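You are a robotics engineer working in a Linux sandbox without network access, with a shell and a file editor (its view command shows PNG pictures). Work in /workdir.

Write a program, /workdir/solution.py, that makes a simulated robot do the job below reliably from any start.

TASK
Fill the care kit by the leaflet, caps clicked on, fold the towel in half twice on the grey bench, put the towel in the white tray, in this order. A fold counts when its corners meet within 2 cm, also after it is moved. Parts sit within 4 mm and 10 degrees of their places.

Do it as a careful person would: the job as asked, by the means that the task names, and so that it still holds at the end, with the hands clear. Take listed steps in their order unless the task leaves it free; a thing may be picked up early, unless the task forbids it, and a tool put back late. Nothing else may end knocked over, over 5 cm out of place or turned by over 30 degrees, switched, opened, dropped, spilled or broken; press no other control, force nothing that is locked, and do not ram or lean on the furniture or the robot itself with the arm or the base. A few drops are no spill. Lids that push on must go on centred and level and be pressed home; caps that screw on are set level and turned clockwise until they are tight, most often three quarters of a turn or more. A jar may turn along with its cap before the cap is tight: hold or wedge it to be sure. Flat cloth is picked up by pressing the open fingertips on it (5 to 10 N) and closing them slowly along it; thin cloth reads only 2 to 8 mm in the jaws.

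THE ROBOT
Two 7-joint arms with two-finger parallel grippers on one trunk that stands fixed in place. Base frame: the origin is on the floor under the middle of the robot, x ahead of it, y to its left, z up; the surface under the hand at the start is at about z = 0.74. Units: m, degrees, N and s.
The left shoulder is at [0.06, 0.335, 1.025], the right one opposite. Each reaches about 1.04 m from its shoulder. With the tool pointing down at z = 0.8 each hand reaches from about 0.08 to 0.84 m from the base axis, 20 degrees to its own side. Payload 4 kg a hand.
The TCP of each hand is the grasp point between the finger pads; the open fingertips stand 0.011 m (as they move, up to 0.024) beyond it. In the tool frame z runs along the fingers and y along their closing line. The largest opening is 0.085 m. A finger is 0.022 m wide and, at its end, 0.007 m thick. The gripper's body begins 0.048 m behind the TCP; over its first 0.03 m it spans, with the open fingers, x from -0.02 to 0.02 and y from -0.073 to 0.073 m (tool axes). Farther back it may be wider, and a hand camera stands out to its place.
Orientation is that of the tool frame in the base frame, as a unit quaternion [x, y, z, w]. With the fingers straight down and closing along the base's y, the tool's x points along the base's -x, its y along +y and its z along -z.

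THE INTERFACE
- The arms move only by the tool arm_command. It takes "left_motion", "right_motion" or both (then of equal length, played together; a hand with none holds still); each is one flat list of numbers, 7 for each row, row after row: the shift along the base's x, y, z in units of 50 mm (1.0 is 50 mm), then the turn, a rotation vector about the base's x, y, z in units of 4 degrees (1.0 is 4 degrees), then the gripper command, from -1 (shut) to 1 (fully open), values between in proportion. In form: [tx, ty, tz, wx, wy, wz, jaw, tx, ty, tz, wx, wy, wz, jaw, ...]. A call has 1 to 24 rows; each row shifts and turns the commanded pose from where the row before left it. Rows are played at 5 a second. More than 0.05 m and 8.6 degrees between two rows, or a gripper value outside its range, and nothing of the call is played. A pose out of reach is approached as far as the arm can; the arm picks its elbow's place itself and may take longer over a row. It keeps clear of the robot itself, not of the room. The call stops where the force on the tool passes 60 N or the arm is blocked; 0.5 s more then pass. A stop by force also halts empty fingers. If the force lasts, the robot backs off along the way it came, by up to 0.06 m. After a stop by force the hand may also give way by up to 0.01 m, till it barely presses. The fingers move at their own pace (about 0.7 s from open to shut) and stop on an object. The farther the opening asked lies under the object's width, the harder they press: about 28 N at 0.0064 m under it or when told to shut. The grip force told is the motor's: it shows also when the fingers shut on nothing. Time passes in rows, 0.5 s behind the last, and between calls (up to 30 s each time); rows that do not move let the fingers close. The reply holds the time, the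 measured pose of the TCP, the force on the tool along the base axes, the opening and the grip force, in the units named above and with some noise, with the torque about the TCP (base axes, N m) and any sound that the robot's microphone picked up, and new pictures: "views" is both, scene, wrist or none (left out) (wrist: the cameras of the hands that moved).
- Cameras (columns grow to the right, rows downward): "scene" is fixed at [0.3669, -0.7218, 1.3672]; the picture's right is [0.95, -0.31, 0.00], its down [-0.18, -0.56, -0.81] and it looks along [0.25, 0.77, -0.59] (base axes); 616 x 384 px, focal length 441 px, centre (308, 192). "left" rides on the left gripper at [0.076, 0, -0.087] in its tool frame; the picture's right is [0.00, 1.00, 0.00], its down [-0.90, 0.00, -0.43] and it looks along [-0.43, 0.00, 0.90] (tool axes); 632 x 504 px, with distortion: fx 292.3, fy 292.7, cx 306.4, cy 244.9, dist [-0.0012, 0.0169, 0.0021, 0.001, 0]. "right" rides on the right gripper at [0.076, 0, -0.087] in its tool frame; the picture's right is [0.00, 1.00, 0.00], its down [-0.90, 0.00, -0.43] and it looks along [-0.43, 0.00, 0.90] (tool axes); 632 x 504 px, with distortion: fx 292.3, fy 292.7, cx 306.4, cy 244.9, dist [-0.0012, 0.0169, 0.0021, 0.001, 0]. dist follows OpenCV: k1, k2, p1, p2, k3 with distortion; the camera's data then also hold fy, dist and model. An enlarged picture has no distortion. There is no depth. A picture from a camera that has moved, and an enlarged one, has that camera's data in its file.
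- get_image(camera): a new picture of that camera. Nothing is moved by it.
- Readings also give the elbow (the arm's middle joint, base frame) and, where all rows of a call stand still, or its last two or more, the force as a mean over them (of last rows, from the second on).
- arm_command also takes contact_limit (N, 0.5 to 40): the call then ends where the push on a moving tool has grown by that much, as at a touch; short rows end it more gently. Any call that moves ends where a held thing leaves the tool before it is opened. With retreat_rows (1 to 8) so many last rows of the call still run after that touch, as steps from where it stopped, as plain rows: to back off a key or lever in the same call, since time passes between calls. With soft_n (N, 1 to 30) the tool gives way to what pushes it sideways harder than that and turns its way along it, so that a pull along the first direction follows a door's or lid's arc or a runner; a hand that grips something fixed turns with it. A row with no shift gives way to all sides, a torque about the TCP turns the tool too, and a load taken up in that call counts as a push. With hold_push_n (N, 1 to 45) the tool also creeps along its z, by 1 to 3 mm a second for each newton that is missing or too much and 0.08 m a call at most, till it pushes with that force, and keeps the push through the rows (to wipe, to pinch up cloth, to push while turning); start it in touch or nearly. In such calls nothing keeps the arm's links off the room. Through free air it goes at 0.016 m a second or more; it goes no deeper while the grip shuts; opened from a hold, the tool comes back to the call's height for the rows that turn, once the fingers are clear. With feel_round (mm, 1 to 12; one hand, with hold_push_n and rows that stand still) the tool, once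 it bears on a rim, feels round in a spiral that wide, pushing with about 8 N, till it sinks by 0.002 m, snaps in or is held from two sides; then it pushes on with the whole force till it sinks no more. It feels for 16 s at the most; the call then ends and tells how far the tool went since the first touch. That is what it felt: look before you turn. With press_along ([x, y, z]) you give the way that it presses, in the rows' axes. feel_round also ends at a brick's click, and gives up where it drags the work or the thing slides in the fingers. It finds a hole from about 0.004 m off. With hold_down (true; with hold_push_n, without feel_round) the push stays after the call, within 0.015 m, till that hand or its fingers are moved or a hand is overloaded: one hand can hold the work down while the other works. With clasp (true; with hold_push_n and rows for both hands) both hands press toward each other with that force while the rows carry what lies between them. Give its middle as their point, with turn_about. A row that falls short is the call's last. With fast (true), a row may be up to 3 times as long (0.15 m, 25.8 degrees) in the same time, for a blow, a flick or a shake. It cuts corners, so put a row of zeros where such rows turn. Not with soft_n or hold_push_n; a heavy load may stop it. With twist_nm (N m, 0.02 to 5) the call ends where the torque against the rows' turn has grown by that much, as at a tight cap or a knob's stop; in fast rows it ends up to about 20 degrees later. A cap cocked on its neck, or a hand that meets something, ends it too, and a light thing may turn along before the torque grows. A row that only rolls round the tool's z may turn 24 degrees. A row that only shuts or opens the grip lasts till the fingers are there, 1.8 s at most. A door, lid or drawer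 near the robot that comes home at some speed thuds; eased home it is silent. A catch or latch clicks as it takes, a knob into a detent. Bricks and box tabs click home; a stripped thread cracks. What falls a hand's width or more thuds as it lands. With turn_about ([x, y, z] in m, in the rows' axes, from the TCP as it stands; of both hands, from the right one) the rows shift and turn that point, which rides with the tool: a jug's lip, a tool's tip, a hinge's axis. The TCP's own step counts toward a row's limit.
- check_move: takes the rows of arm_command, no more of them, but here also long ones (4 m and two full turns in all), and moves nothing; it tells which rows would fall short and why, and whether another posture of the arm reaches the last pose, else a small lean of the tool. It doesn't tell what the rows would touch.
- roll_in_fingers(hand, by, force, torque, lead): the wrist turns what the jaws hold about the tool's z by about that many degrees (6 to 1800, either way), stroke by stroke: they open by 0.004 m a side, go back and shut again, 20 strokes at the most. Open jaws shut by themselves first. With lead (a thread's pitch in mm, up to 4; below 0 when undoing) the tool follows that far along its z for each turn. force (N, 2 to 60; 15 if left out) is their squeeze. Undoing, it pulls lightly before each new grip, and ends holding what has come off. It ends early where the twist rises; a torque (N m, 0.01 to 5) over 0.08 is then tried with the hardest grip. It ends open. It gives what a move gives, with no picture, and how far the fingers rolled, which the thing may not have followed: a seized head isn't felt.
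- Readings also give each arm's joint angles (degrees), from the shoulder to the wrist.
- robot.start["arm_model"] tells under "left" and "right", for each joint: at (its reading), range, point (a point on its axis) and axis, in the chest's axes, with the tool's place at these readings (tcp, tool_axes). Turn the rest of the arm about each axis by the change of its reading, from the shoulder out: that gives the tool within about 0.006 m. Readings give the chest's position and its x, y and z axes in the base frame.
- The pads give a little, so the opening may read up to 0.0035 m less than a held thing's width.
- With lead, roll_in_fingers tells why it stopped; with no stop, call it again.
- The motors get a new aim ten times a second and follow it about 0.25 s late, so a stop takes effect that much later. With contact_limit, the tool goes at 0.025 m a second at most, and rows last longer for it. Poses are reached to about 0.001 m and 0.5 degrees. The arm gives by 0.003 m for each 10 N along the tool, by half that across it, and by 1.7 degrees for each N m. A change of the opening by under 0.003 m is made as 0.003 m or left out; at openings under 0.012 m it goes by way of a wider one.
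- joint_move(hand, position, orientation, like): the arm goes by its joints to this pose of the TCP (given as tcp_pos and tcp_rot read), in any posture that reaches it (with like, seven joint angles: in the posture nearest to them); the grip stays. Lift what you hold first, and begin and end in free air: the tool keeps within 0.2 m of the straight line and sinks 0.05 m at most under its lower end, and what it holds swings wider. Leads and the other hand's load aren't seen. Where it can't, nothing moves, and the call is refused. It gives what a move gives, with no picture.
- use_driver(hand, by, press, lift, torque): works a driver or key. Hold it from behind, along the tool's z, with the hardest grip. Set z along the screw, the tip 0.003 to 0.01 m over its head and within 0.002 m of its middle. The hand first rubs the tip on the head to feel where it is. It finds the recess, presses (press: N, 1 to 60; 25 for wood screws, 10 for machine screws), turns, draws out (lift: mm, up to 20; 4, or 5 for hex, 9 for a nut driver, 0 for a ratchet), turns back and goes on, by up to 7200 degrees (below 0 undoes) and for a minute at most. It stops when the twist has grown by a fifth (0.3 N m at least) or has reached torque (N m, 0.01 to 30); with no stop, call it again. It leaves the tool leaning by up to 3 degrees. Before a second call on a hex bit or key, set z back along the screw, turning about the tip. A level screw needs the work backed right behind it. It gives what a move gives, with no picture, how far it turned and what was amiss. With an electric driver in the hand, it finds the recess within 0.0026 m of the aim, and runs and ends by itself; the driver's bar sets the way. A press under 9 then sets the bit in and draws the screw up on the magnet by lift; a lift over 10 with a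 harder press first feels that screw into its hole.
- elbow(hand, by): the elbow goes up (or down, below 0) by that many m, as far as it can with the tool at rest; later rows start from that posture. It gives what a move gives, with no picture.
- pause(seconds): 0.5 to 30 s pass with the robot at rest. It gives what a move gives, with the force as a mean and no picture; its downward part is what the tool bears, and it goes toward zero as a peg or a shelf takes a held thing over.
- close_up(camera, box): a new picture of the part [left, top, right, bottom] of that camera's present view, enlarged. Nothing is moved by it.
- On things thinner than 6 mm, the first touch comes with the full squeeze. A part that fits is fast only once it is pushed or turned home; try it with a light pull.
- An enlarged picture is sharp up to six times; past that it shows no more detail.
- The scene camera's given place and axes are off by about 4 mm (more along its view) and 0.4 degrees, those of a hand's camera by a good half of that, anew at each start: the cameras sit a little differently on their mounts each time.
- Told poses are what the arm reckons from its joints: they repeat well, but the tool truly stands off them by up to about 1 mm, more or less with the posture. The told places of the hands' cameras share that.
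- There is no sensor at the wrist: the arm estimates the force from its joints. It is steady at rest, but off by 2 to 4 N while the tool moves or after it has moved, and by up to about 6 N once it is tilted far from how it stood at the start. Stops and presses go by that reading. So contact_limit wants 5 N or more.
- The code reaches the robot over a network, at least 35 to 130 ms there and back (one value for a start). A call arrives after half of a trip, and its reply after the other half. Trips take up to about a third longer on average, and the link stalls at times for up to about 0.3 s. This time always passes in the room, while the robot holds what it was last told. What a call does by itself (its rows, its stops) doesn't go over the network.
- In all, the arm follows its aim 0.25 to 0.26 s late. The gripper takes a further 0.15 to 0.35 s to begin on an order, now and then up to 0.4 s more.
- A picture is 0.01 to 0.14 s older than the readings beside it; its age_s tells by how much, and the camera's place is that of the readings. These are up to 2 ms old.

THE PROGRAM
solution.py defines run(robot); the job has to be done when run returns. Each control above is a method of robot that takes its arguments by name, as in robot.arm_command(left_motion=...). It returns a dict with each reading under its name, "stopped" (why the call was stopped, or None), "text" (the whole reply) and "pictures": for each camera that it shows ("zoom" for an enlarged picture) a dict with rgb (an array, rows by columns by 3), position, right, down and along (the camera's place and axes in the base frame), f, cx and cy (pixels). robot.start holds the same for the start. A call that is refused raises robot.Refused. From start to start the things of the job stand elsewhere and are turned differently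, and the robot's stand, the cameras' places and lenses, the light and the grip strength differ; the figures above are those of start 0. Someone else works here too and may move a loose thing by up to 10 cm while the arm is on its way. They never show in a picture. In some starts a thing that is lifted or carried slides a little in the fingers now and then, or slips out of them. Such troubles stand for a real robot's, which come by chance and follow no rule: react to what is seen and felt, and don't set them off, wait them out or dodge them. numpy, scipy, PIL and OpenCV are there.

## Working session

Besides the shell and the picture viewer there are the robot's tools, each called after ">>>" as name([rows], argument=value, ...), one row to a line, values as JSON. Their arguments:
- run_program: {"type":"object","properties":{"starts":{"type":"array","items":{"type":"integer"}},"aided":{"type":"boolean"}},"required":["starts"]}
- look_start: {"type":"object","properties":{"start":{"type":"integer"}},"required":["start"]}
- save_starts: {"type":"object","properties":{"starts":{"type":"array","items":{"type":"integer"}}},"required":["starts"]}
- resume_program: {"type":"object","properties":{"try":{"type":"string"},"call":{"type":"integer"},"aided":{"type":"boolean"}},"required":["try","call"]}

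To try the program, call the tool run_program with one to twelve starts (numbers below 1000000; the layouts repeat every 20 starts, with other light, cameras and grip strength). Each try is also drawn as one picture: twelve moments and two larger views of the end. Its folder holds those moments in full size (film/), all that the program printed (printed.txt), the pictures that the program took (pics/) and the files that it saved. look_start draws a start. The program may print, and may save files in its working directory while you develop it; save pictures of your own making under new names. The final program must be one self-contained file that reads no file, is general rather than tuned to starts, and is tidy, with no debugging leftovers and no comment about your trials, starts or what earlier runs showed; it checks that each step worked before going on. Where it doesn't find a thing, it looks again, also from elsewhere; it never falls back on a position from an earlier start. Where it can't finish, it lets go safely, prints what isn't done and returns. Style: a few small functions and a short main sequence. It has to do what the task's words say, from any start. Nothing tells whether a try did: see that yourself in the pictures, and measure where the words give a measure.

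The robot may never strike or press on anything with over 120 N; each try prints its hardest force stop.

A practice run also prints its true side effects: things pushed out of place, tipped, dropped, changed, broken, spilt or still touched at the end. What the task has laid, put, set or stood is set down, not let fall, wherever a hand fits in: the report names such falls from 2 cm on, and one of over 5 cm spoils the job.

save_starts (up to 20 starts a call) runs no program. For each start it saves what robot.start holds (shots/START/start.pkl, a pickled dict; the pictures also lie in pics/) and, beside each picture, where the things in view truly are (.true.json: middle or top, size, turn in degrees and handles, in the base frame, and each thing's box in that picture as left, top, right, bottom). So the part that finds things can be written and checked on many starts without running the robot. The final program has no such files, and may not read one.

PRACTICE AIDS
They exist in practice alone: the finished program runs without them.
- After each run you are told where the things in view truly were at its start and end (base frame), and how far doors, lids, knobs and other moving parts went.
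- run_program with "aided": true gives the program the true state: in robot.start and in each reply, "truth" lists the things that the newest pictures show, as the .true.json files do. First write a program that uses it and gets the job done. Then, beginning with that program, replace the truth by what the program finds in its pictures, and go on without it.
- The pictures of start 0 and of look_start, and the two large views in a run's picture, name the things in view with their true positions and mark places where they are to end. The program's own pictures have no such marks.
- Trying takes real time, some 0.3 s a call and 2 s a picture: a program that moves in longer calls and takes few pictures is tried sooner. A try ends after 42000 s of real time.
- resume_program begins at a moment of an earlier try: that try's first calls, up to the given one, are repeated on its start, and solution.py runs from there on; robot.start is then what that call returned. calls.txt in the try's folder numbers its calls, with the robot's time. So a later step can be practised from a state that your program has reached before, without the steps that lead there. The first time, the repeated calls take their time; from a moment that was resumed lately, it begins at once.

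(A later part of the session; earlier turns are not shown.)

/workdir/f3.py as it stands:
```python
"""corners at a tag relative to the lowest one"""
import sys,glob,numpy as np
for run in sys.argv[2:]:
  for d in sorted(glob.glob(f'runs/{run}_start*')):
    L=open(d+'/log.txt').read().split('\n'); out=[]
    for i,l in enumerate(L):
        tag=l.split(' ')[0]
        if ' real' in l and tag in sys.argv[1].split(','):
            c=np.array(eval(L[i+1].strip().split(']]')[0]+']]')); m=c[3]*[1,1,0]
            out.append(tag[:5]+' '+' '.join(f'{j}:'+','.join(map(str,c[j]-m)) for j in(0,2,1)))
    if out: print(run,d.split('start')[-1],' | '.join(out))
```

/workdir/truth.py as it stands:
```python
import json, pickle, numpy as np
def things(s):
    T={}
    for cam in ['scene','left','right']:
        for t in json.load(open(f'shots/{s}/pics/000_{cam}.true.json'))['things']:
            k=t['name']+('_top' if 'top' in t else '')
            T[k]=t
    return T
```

```bash
cd /workdir && cat smoke_towel.py; cat fake.py | head -80; cat exp_air.py; sed -n 1,40p kin.py
```

```text
import sys; sys.path.insert(0,'/workdir'); import os, importlib, builtins
import numpy as np, fake, sol, dev
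os.environ['SMOKE']='1'; ex=importlib.import_module(sys.argv[1])
from sol import *
from truth import things
play=Arms.play; worst=[]
def body(q):
    w=q[6]/2; pts=[]
    for z,x,y in((finger_length(q[6]),0.011,w+0.007),(0.0,0.011,w+0.009),(-0.02,0.014,w+0.02),(-0.035,0.018,w+0.03),(-0.05,0.02,max(w+0.03,0.05)),(-0.075,0.02,0.065),(-0.1,0.038,0.06)):
        pts+=[(a*x,b*y,z) for a in(-1,0,1) for b in(-1,1)]+([(a*x,0,z) for a in(-1,1)] if z<-0.04 else [(a*x,b*w,z) for a in(-1,1) for b in(-1,1)])
    for z in np.arange(-0.12,-0.36,-0.03): pts+=[(0.046*np.cos(a),0.046*np.sin(a),z) for a in np.arange(0,6.28,0.6)]
    pts+=[(x,y,z) for x in(0.06,0.095) for y in(-0.025,0,0.025) for z in(-0.08,-0.12)]
    return q[:3]+rotation(q).apply(pts)
gaps={}; lows={}
def p(self,paths,**o):
    for k in range(len(next(iter(paths.values())))):
        a,b=[body(paths[h][k] if h in paths else self.pose[h]) for h in HANDS]
        d=np.linalg.norm(a[:,None]-b,axis=-1).min()
        if d<0.04 and not o.get('contact_limit'): gaps[TAG[0]]=min(gaps.get(TAG[0],1),round(float(d),3))
        bx,by=dev.BENCH[dev.start_no()%20]
        for h,c in(('l',a),('r',b)):
            c=c[(c[:,0]>bx-0.396)&(c[:,1]<by+0.6425)]
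            if len(c) and c[:,2].min()<0.742: lows[TAG[0]+h]=min(lows.get(TAG[0]+h,1),round(float(c[:,2].min())-0.74,3))
    if o.get('contact_limit')==5: paths={h:v[:1] for h,v in paths.items()}
    for h,v in paths.items():
        for q in v:
            L=stretch(h,q)
            if stretch(h,q,-UPPER_ARM*UP)<0.33 and np.linalg.norm(q[4:6])>40: worst.append((TAG[0]+'^',h,round(float(stretch(h,q,-UPPER_ARM*UP)),3)))
            if L<0.255 or L>0.722: worst.append((TAG[0],h,round(float(L),3)))
    return play(self,paths,**o)
Arms.play=p; TAG=['']
sol.lowest_point=lambda p,w,place,r:project(p,place)
def rect(lo,hi):
    lo,hi=np.array(lo),np.array(hi); plan=Plan((lo+hi)/2,0.3,0.001,0.74); return outline(plan,((plan.points[...,:2]>lo)&(plan.points[...,:2]<hi)).all(axis=-1).astype(float))
def shape(self,picture,centre,half):
    import inspect
    fn=[f.function for f in inspect.stack()[1:5]]; x=self.spot[0]-0.136; y=self.spot[1]
    if 'locate' in fn:
        self.k=getattr(self,'k',0)+1
        return rect(self.spot-[0.1,0.12],self.spot+[0.1,0.12]) if self.k==1 else rect((x,y-0.148),(x+0.28,y+0.148))
    if 'take_over_edge' in fn:
        x0=max(0.31,self.front+0.05,x)
        return rect((x0,self.left-0.27),(x0+0.15,self.left+0.027))
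    x=max(0.31,self.front+0.05,x)
    if 'pick_folded' in fn and 'find' not in fn:
        c=Corner('right',np.array([x+0.05,self.left+0.04]),STACK_ANGLE); plan=Plan(c.place,0.3,0.001,0.74); q=to_frame(np.r_[c.place,c.angle],plan.points)
        return outline(plan,((q>0)&(q<0.148)).all(axis=-1).astype(float))
    if 'pick_folded' in fn: return rect((x,self.left-0.265),(x+0.148,self.left-0.117))
    if 'second_fold' in fn: return rect((x,y-0.148),(x+0.148,y+0.148)) if ('look' in fn or 'find' in fn) else rect((x,self.left-0.265),(x+0.148,self.left-0.117))
    return rect((x,y-0.148),(x+0.28,y+0.148))
Towel.shape=shape
for k in THICKNESS: THICKNESS[k]=(0,1)
real_note=Towel.note
def nt(self,tag,value=None):
    TAG[0]=tag
    if os.getcwd().endswith('start0'): real_note(self,tag,value)
Towel.note=nt
def bench(self):
    bx,by=dev.BENCH[dev.start_no()%20]; self.front,self.left=bx-0.396,by+0.6425
    self.spot=np.array([np.clip(0.36,self.front+0.035,self.front+0.085)+TOWEL_SIDE/2,self.left-0.17])
Towel.survey_bench=bench
def fill(self): self.tray=TRAY
Kit.fill=fill; Kit.follow_tray=lambda s,p:True
for n in map(int,sys.argv[2:]):
    os.chdir('/workdir'); T=things(n); tr=T['white tray']
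    for yaw in (tr['yaw'],tr['yaw']+180):
        f=np.r_[tr['centre'][:2],yaw]
        if to_frame(f,T['blue mist cap']['centre'])[1]<0: TRAY=f
    os.makedirs(f'/tmp/fake_start{n}',exist_ok=True); os.chdir(f'/tmp/fake_start{n}')
    f=fake.Fake(n); dev.LOG=open('log.txt','w'); worst.clear(); gaps.clear(); lows.clear()
    ex.run(f)
    w={}
    for tag,h,L in worst: w.setdefault((tag,h),[]).append(L)
    builtins.print(n,f.n,round(f.r['t']),{k:(min(v),max(v)) for k,v in w.items()},'GAPS',gaps,'LOW',lows,TAG)
"""Kinematic stand-in for smoke tests: python3 fake.py START"""
import sys,os,pickle,json,runpy,numpy as np,copy
from scipy.spatial.transform import Rotation as R
class Fake:
    class Refused(Exception): pass
    def __init__(s,n):
        s.start=pickle.load(open(f'/workdir/shots/{n}/start.pkl','rb'))
        s.start['truth']=[t for c in('scene','left','right') for t in json.load(open(f'/workdir/shots/{n}/pics/000_{c}.true.json'))['things']]
        s.r={k:v for k,v in s.start.items() if k!='arm_model'}; s.r['stopped']=None; s.n=0
    def arm_command(s,**k):
        r=dict(s.r); s.n+=1
        for h in('left','right'):
            if h+'_motion' not in k: continue
            rows=np.array(k[h+'_motion']).reshape(-1,7); assert 1<=len(rows)<=24
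            lim=3 if k.get('fast') else 1
            p=np.array(r[h+'_tcp_pos']); q=R.from_quat(r[h+'_tcp_rot'])
            for w in rows:
                assert np.linalg.norm(w[:3])<=lim*1.0001 and np.linalg.norm(w[3:6])*4<=lim*8.6 and abs(w[6])<=1,w
                p=p+w[:3]*.05; q=R.from_rotvec(w[3:6]*4,degrees=True)*q
            r[h+'_tcp_pos']=p.round(4).tolist(); r[h+'_tcp_rot']=q.as_quat().tolist(); r[h+'_gripper_width']=max((w[6]+1)/2*.085,.0016)
        r['t']+=len(rows)*.2+.5; s.r=r; return r
    def check_move(s,**k):
        for h in('left','right'):
            if h+'_motion' in k: assert len(k[h+'_motion'])<=24*7
        return {'text':'every row is in reach'}
    def joint_move(s,hand,position,orientation,like):
        s.r=dict(s.r); s.r[hand+'_tcp_pos']=position; s.r[hand+'_tcp_rot']=orientation; return s.r
    def pause(s,seconds): return s.r
    def elbow(s,**k): return s.r
    def get_image(s,camera): return {'pictures':{camera:s.start['pictures'][camera]},'truth':s.start['truth'],'text':''}
    def close_up(s,camera,box): return {'pictures':{'zoom':s.start['pictures'][camera]},'truth':s.start['truth'],'text':''}
if __name__=='__main__':
    n=int(sys.argv[1]); os.makedirs(f'/tmp/fake_start{n}',exist_ok=True); os.chdir(f'/tmp/fake_start{n}')
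    f=Fake(n); runpy.run_path('/workdir/solution.py')['run'](f); print('calls',f.n,'t',f.r['t'])
import sys; sys.path.insert(0,'/workdir')
import sol, dev
from sol import *
dev.install(sol)
def run(robot):
    dev.watch(robot,None)
    arms=Arms(robot); t=Towel(arms); bx,by=dev.BENCH[dev.start_no()%20]; t.front,t.left=bx-0.396,by+0.6425
    Towel.note=lambda s,tag,v=None: dev.log(tag,arms.reply['t'],arms.reply['stopped'],*[(arms.reply[h+'_joint angles'],arms.reply[h+'_force'],((arms.position(h)-arms.pose[h][:3])*1000).round().tolist()) for h in HANDS])
    Towel.gripping=lambda s,h:True
    THICKNESS[4]=(-1,1)
    x=max(0.31,t.front+0.05)+0.05
    arms.move({'left':pose([x,t.left-0.1,1.0],180),'right':t.park(-0.55)},step=0.05)
    t.view(np.array([x,t.left]),0.24,90,0,20,X); t.note('view')
    t.take_left(x,4)
    t.hand_over(0.037)
    dev.log('done')
import numpy as np, pickle
from scipy.spatial.transform import Rotation as Rot
class Arm:
    def __init__(s,start,h):
        m=start['arm_model'][h]; C=np.array(start['chest axes']).T; c=np.array(start['chest position'])
        s.at=np.radians(m['at']); s.lim=np.radians(m['range'])
        s.pt=np.array(m['point'])@C.T+c; s.ax=np.array(m['axis'])@C.T; s.ax/=np.linalg.norm(s.ax,axis=1)[:,None]
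        s.tcp=C@np.array(m['tcp'])+c; s.R=Rot.from_matrix(C@np.array(m['tool_axes']).T).as_matrix()
    def fk(s,q):
        R=np.eye(3); t=np.zeros(3); P=[];A=[]
        Rs=Rot.from_rotvec(s.ax*(q-s.at)[:,None]).as_matrix()
        for i in range(7):
            P.append(R@s.pt[i]+t); A.append(R@s.ax[i])
            t=t+R@(s.pt[i]-Rs[i]@s.pt[i]); R=R@Rs[i]
        return R@s.tcp+t,R@s.R,np.array(P),np.array(A)
    def ik(s,p,rot,q0,it=60):
        q=np.array(q0,float)
        for _ in range(it):
            x,R,P,A=s.fk(q)
            e=np.r_[p-x,0.3*Rot.from_matrix(rot.as_matrix()@R.T).as_rotvec()]
            if np.linalg.norm(e)<1e-4: break
            J=np.r_[np.cross(A,x-P).T,0.3*A.T]
            dq=J.T@np.linalg.solve(J@J.T+1e-3*np.eye(6),e)
            q=np.clip(q+dq*min(1,0.3/np.abs(dq).max()),s.lim[:,0],s.lim[:,1])
        return q,np.linalg.norm(e)
```

```bash
cd /workdir && grep -n "def " old_src8/d_fold.py | tail -8; sed -n '/def second_fold/,$p' old_src8/d_fold.py | cut -c1-200 | head -80; python3 z2.py 6 330 '045_41,43,57:gripped|both|passed|overtray|laid|30_off|31_off|29_off:scene'
```

```text
351:    def take_edge(self, left, right, **variant):
371:    def first_fold(self, hold, height=0.85):
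377:        def arc(turn):
392:    def second_fold(self, ahead=0.04):
404:        def arc(turn):
420:    def pick_folded(self, near):
443:    def lay_in(self, tray):
449:        def strain(way):
    def second_fold(self, ahead=0.04):
        """Push the left end over the bench's edge, grip it there and lay it onto the right end. Returns the corners' place."""
        arms = self.arms
        corners = quad(self.look(self.spot - 0.075 * X, 0.3)[0])
        self.note("FOLD1")
        print("quad", (corners * 1000).round().tolist())
        angle = bearing(corners[0] - corners[1]) - 90
        left = self.find(Corner("left", corners[0], angle), 0.03)
        left = self.slide(Corner("left", left.place, angle), left.place[0], 2)
        self.take_left(left.place[0] + ahead)
        start, near = fingertip(arms.pose["left"])[:2], left.place - (TOWEL_SIDE - 0.008) * Y

        def arc(turn):
            angle = bearing(left.place - near) - 90
            goal = Corner("right", near, angle).point(ahead, DEPTH + 0.002)
            return {"left": face_pose("left", start + (goal - start) * (1 - heading(turn)[0]) / 2, 0.014 + 0.105 * heading(turn)[1],
                                      angle * turn / 180, 0.0, np.clip(90 - turn, -40, FLAT))}

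        for turns, reach in ((range(15, 106, 15), 0.06), ((120, 135, 150), 0.03)):
            self.carry(*map(arc, turns), rest=1, views="wrist")
            self.note("arc2")
            seen = self.tip_near(arms.seen("left"), near, unit(X + Y), reach)
            near = self.cheat("stack", seen.place if seen else near)
        self.carry(arc(165), arc(180), speed=0.012, rest=1, views="wrist")
        self.note("over")
        self.withdraw({"left": -1.0})
        return near

    def pick_folded(self, near):
        """Turn the folded towel's corners out over the left edge, lift it by them and pass it to the right hand."""
        arms, ahead = self.arms, 0.046
        corners = self.find(Corner("right", near, 0.0), 0.03)
        self.note("FOLD2")
        self.take_left(self.slide(Corner("left", corners.place, corners.angle + 90), max(corners.place[0], self.front + 0.05), 4).place[0] + ahead)
        start, top = fingertip(arms.pose["left"])[:2], np.array([max(0.4, self.front + 0.12), self.left - 0.22])
        self.carry(*[{"left": face_pose("left", start + share * (top - start), up, 0.0, 0.0, tilt, roll)}
                     for share, up, tilt, roll in ((0.1, 0.08, 55, 20), (0.35, 0.19, 45, 70), (1.0, 0.29, 45, 90))], speed=0.03)
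        grip = face_pose("right", top, 0.29, 0.0, 0.0, 45, 90)
        grip = changed(grip, rotation(grip).apply([0.002, 0.0, DEPTH + 0.002 - ahead]))
        arms.go("right", changed(grip, rotation(grip).apply(-0.07 * UP), opening=0.06), step=0.05, rest=1, views="wrist")
        self.note("offered")
        arms.untwist("right")
        arms.go("right", changed(grip, opening=0.06), step=0.02, rest=1)
        arms.go("right", grip, rest=1, views="wrist")
        self.note("both")
        if not self.gripping("right"):
            raise Spoilt("the right hand missed the towel")
        self.let_go(["left"], 0.03)
        arms.go("left", changed(arms.pose["left"], 0.08 * np.r_[Y, 0.0]))
        self.note("passed")

    def lay_in(self, tray):
        """Lay the towel that hangs in the right hand into the tray's empty part, the hand clear of the foam's side."""
        arms, centre = self.arms, from_frame(tray, POCKET)
        easy = easy_yaw("right", centre)
        ways = [laying_way(centre, easy - 157 + wrap(tray[2] + side - easy + 157)) for side in (0, 90, -90)]

        def strain(way):
            poses = [goal["right"] for goal in way]
            return max(abs(stretch("right", p) - 0.48) for p in poses) + max(abs(p[3] - easy) for p in poses) / 1500

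        print("ways", [round(strain(way), 2) for way in ways])
        way = next((way for way in sorted(ways, key=strain) if arms.reaches(*way)), None)
        if way is None:
            raise Spoilt("the tray is out of reach")
        self.carry(way[0], speed=0.03, rest=2)
        self.note("overtray")
        self.carry(*way[1:], speed=0.018, rest=1)
        self.note("laid")
        self.withdraw({"right": -1.0}, 0.016)
24
```

View /workdir/viz/a.png

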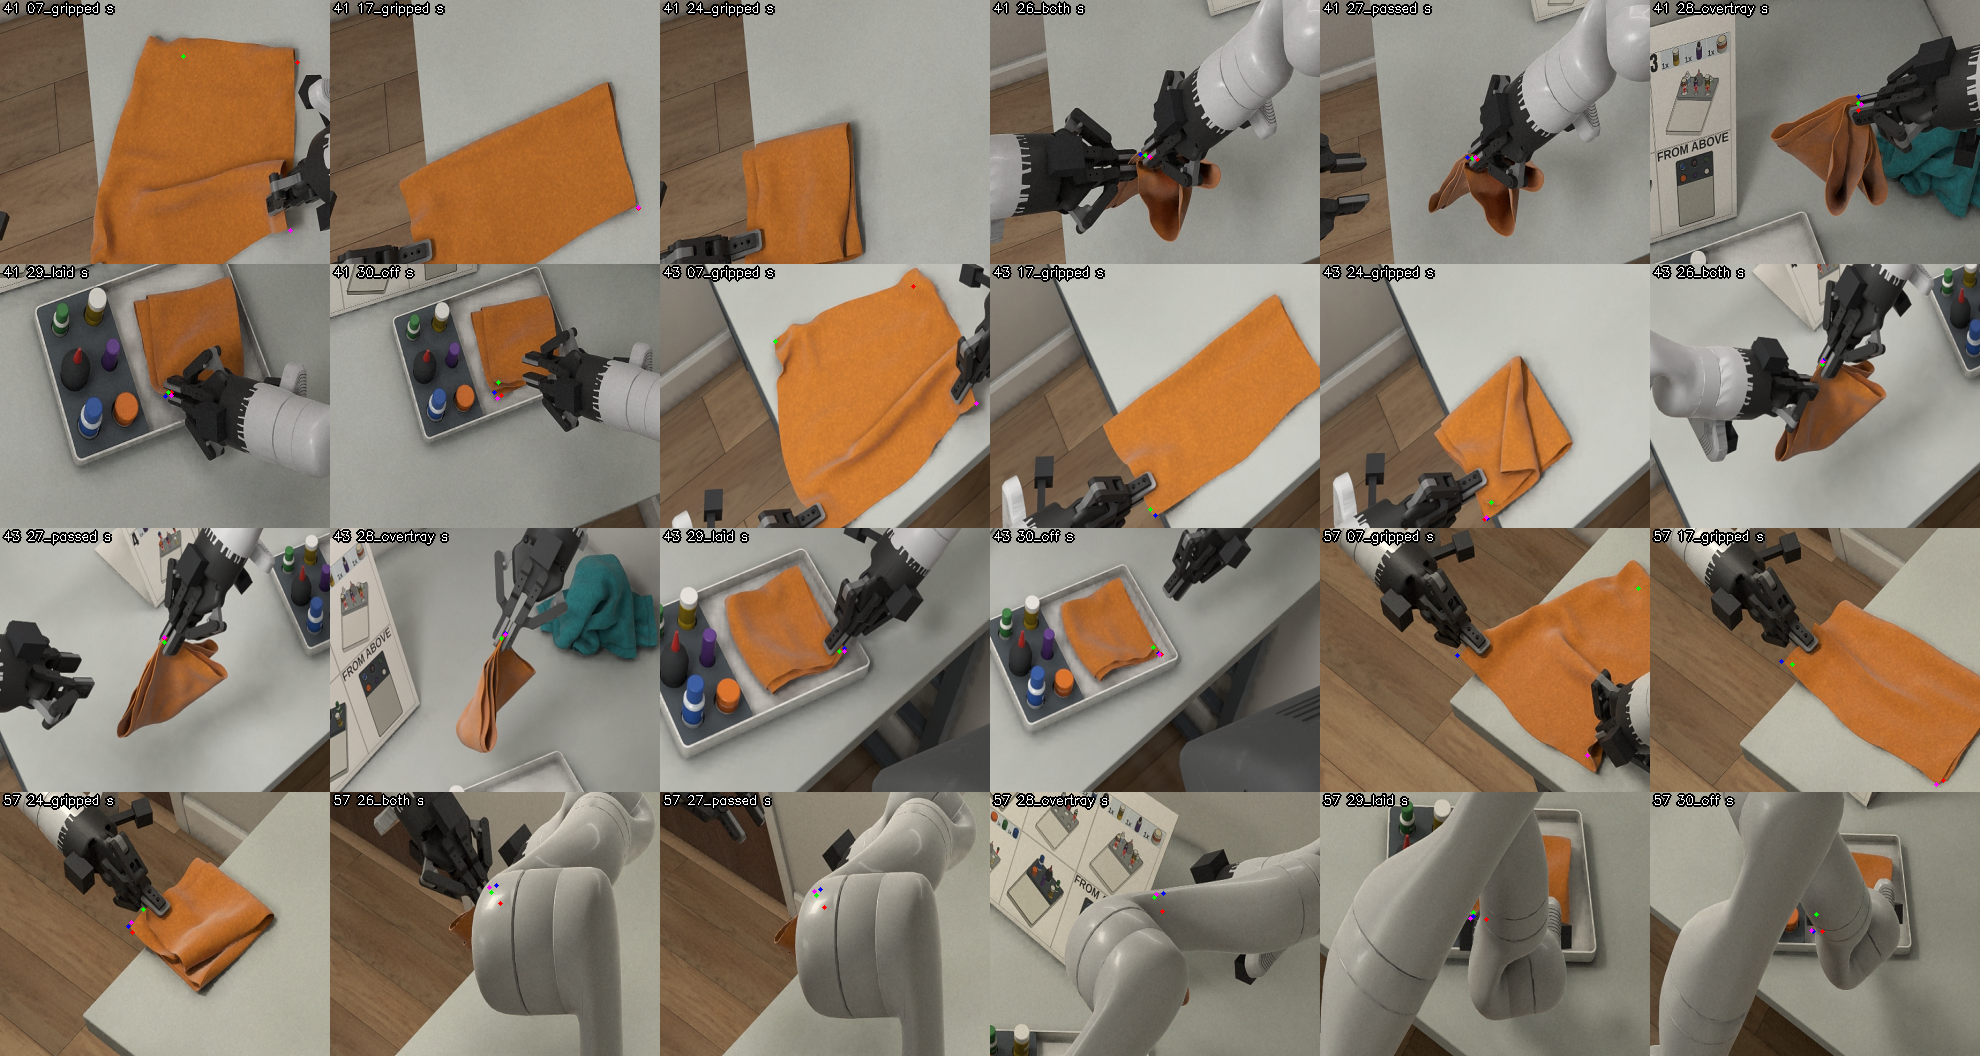

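```bash
cd /workdir && python3 f3.py FOLD1,FOLD2 049 048 047; ls runs | grep 049; ls runs/049_start120 | tr '\n' ' '; grep -n "MIDDLE\b" old_src12/*.py | head -5; python3 pv2.py 7 290 0.17 '049_120,121,122,123,124,125,126,127,128,130,133,138:FOLD2:left:3:0' '048_100,108,110,103,107,111,112,106:FOLD2:left:3:0'
```

```text
049 120 FOLD1 0:-10,3,1 2:14,291,3 1:14,295,1
049 121 FOLD1 0:-2,1,6 2:20,292,7 1:21,292,1 | FOLD2 0:-2,1,1 2:15,-13,1 1:17,-7,11
049 122 FOLD1 0:-14,10,2 2:20,291,14 1:17,297,1 | FOLD2 0:-15,8,3 2:0,-2,4 1:-9,26,30
049 123 FOLD1 0:2,-4,11 2:22,291,1 1:34,280,3 | FOLD2 0:0,-4,7 2:20,-9,10 1:32,-1,12
049 124 FOLD1 0:-10,5,1 2:3,290,5 1:4,299,1 | FOLD2 0:-12,6,1 2:14,-5,4 1:8,-2,5
049 125 FOLD1 0:-5,2,9 2:12,293,2 1:33,272,2 | FOLD2 0:-5,1,9 2:17,-9,6 1:32,14,12
049 126 FOLD1 0:-10,8,1 2:33,284,11 1:45,293,1 | FOLD2 0:-10,8,1 2:0,3,8 1:14,9,18
049 127 FOLD1 0:-1,-1,2 2:11,285,13 1:15,294,1
049 128 FOLD1 0:-5,2,6 2:28,291,3 1:28,291,1 | FOLD2 0:-5,2,3 2:-6,-2,5 1:-2,8,22
049 130 FOLD1 0:-8,4,5 2:32,288,10 1:33,295,1 | FOLD2 0:-8,3,6 2:18,-28,1 1:20,-5,31
049 133 FOLD1 0:-6,4,6 2:25,288,12 1:29,292,1 | FOLD2 0:-7,3,4 2:-3,-5,6 1:3,4,16
048 103 FOLD1 0:-10,-1,1 2:11,286,7 1:0,284,1 | FOLD2 0:-10,0,1 2:3,-11,2 1:-19,1,8
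048 108 FOLD1 0:5,-288,3 2:-4,11,8 1:3,-288,1 | FOLD2 0:-5,-5,2 2:-3,-7,4 1:-8,-5,1
048 110 FOLD1 0:3,-1,5 2:12,289,5 1:7,293,1 | FOLD2 0:2,-1,1 2:5,-5,3 1:6,1,24
048 115 FOLD1 0:-16,0,2 2:-1,275,10 1:-1,288,1 | FOLD2 0:-8,1,1 2:-8,9,4 1:-2,7,22
047 60 FOLD1 0:-39,-5,2 2:-37,283,10 1:-59,285,1 | FOLD2 0:-38,-4,1 2:-11,-11,1 1:-34,-12,12
047 63 FOLD1 0:-17,6,8 2:32,287,17 1:45,284,1 | FOLD2 0:-21,3,1 2:-20,-2,1 1:-10,16,20
047 68 FOLD1 0:0,-5,4 2:40,292,4 1:36,286,1 | FOLD2 0:1,-5,3 2:-4,-4,5 1:-2,9,7
049_start120
049_start121
049_start122
049_start123
049_start124
049_start125
049_start126
049_start127
049_start128
049_start130
049_start133
049_start138
calls.txt film film.png joints.jsonl log.txt pics printed.txt snap_00_look.pkl snap_01_lifted.pkl snap_02_look.pkl snap_03_find.pkl snap_04_flank.pkl snap_05_flank.pkl snap_06_find.pkl snap_07_find.pkl snap_08_gripped.pkl snap_09_lifted.pkl snap_10_arc.pkl snap_11_arc.pkl snap_12_off.pkl snap_13_FOLD1.pkl snap_14_find.pkl snap_15_find.pkl snap_16_gripped.pkl snap_17_find.pkl snap_18_gripped.pkl snap_19_find.pkl solution.py 14
```

View /workdir/viz/a.png

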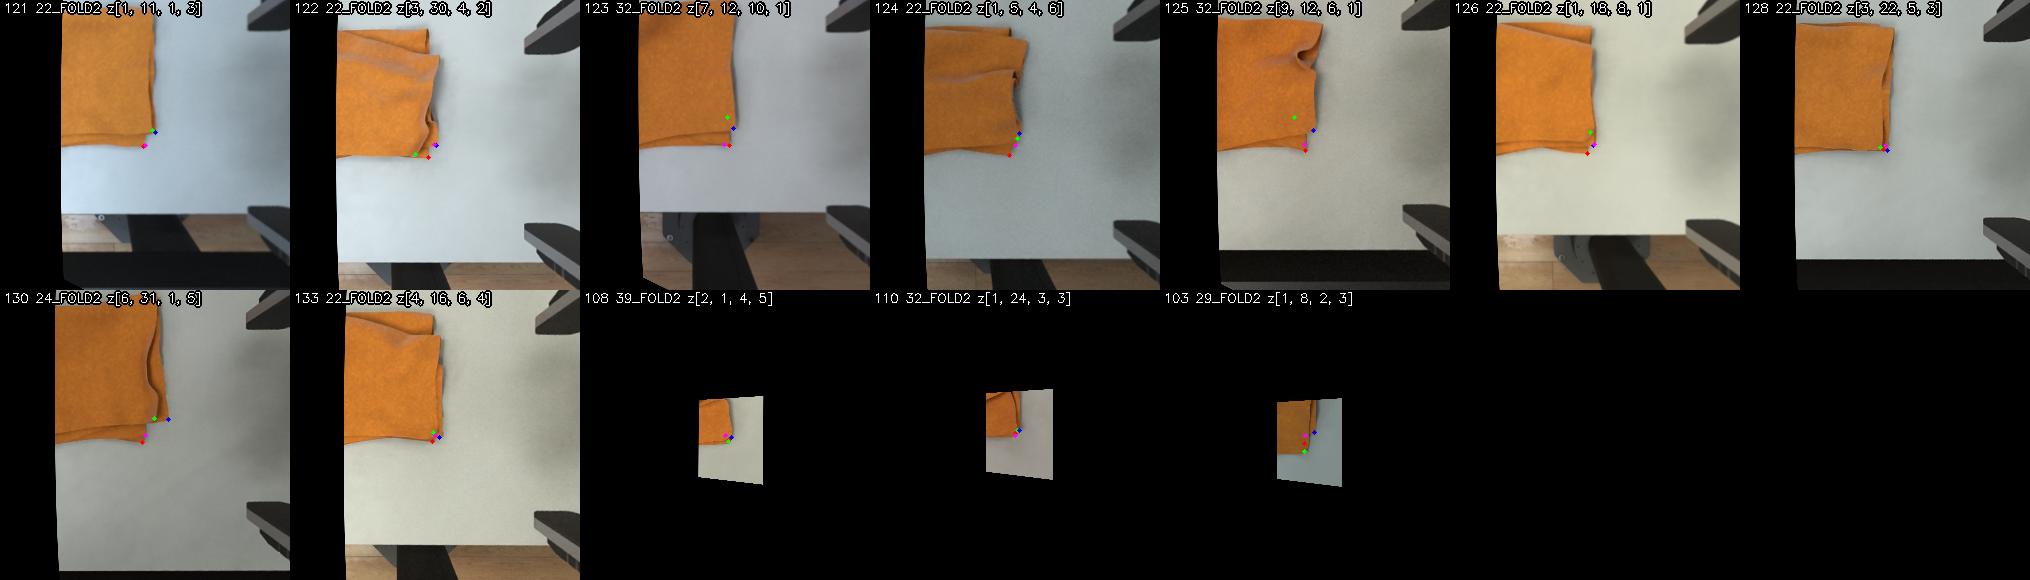

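```bash
cd /workdir && for s in 160 162 168 178; do grep -o "^\(look\|FOLD1\|FOLD2\|END\|pressed\|held\|landed\).*real[0-9]*" runs/052_start$s/log.txt | sed 's/area [0-9.]*//' | tr -s ' ' | tr '\n' ';'; echo; done; grep -h "in tray" -B1 runs/052_start*/log.txt | cut -c1-120; python3 - <<'EOF'
import glob,numpy as np
for run in('049','050','052'):
  for d in sorted(glob.glob(f'runs/{run}_start*')):
    L=open(d+'/log.txt').read().split('\n'); P={}; seen=False
    for i,l in enumerate(L):
        tag=l.split(' ')[0]
        if ' real' in l and tag in('arc2','over','FOLD2'):
            P[tag]=np.array(eval(L[i+1].strip().split(']]')[0]+']]'))
    if len(P)==3:
        k=np.argsort(P['arc2'][:,2])[0]
        print(run,d.split('start')[-1],(P['over'][k]-P['arc2'][k])[:2],(P['FOLD2'][k]-P['over'][k])[:2],end=' | ')
  print()
EOF
```

```text
look t266.6 real750;pressed t276.0 real777;look t306.1 real988;held t363.9 real1421;landed t386.9 real1595;FOLD1 t395.5 real1632;FOLD2 t450.3 real1998;END t515.6 real2525;
look t277.4 real744;pressed t286.1 real768;look t316.3 real990;held t373.5 real1398;landed t397.1 real1586;FOLD1 t405.9 real1627;FOLD2 t455.3 real1931;END t524.8 real2490;
look t268.3 real744;pressed t276.1 real768;look t306.0 real1006;held t364.1 real1426;landed t387.8 real1656;FOLD1 t400.6 real1749;FOLD2 t448.5 real2039;END t513.0 real2574;
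look t277.6 real772;pressed t286.5 real796;look t316.8 real1039;held t374.0 real1486;landed t398.0 real1733;FOLD1 t407.4 real1781;FOLD2 t463.6 real2099;END t527.4 real2573;
      [[524, -104, 5], [583, -80, 20], [560, -93, 5], [537, -88, 14]] 0.24 0.777
in tray [[75, -47], [24, -85], [43, -67], [66, -66]]
--
      [[449, -386, 5], [496, -383, 31], [465, -368, 10], [461, -373, 6]] 0.23 0.774
in tray [[-87, 42], [-40, 45], [-71, 60], [-75, 55]]
--
      [[618, -193, 26], [626, -248, 23], [635, -208, 9], [639, -193, 6]] 0.26 0.779
in tray [[-45, -84], [-61, -31], [-64, -72], [-66, -87]]
--
      [[629, -426, 30], [490, -474, 35], [621, -457, 35], [619, -463, 2]] 0.19 0.812
in tray [[3, -157], [-62, -25], [-29, -153], [-35, -152]]
--
      [[737, -372, 5], [745, -421, 18], [766, -386, 5], [748, -379, 5]] 0.27 0.773
in tray [[77, -38], [32, -58], [71, -69], [73, -50]]
--
      [[392, -568, 8], [364, -568, 13], [373, -575, 7], [384, -570, 9]] 0.24 0.778
in tray [[70, -75], [43, -80], [53, -86], [63, -79]]
--
      [[289, -406, 5], [309, -380, 26], [289, -405, 10], [286, -404, 5]] 0.22 0.793
in tray [[75, -66], [46, -50], [74, -66], [73, -69]]
--
      [[446, -370, 11], [466, -361, 26], [445, -375, 13], [449, -371, 12]] 0.24 0.776
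in tray [[-66, -73], [-48, -61], [-66, -78], [-63, -73]]
049 121 [-3  5] [-2  1] | 049 122 [ 0 -1] [0 0] | 049 123 [-1  3] [0 0] | 049 124 [-1  0] [-1  1] | 049 125 [0 0] [0 0] | 049 126 [0 1] [ 0 -1] | 049 128 [0 2] [-1  0] | 049 130 [1 0] [0 1] | 049 133 [0 0] [0 0] | 
050 140 [0 0] [0 0] | 050 141 [0 0] [0 0] | 050 142 [-2  3] [-1  2] | 050 143 [-1 -1] [0 0] | 050 144 [0 1] [0 0] | 050 145 [0 1] [0 0] | 050 146 [0 0] [0 0] | 050 147 [-1  0] [0 0] | 050 149 [-1  0] [0 0] | 050 150 [ 0 -3] [0 0] | 050 151 [0 0] [0 0] | 050 152 [0 1] [0 0] | 
052 160 [0 1] [ 0 -1] | 052 161 [0 0] [0 0] | 052 162 [ 0 -2] [0 0] | 052 165 [-1  1] [ 0 -1] | 052 167 [1 3] [ 0 -1] | 052 168 [ 0 -3] [0 0] | 052 169 [0 0] [0 0] | 052 172 [0 0] [0 0] | 052 178 [ 0 -5] [0 0] | 
```

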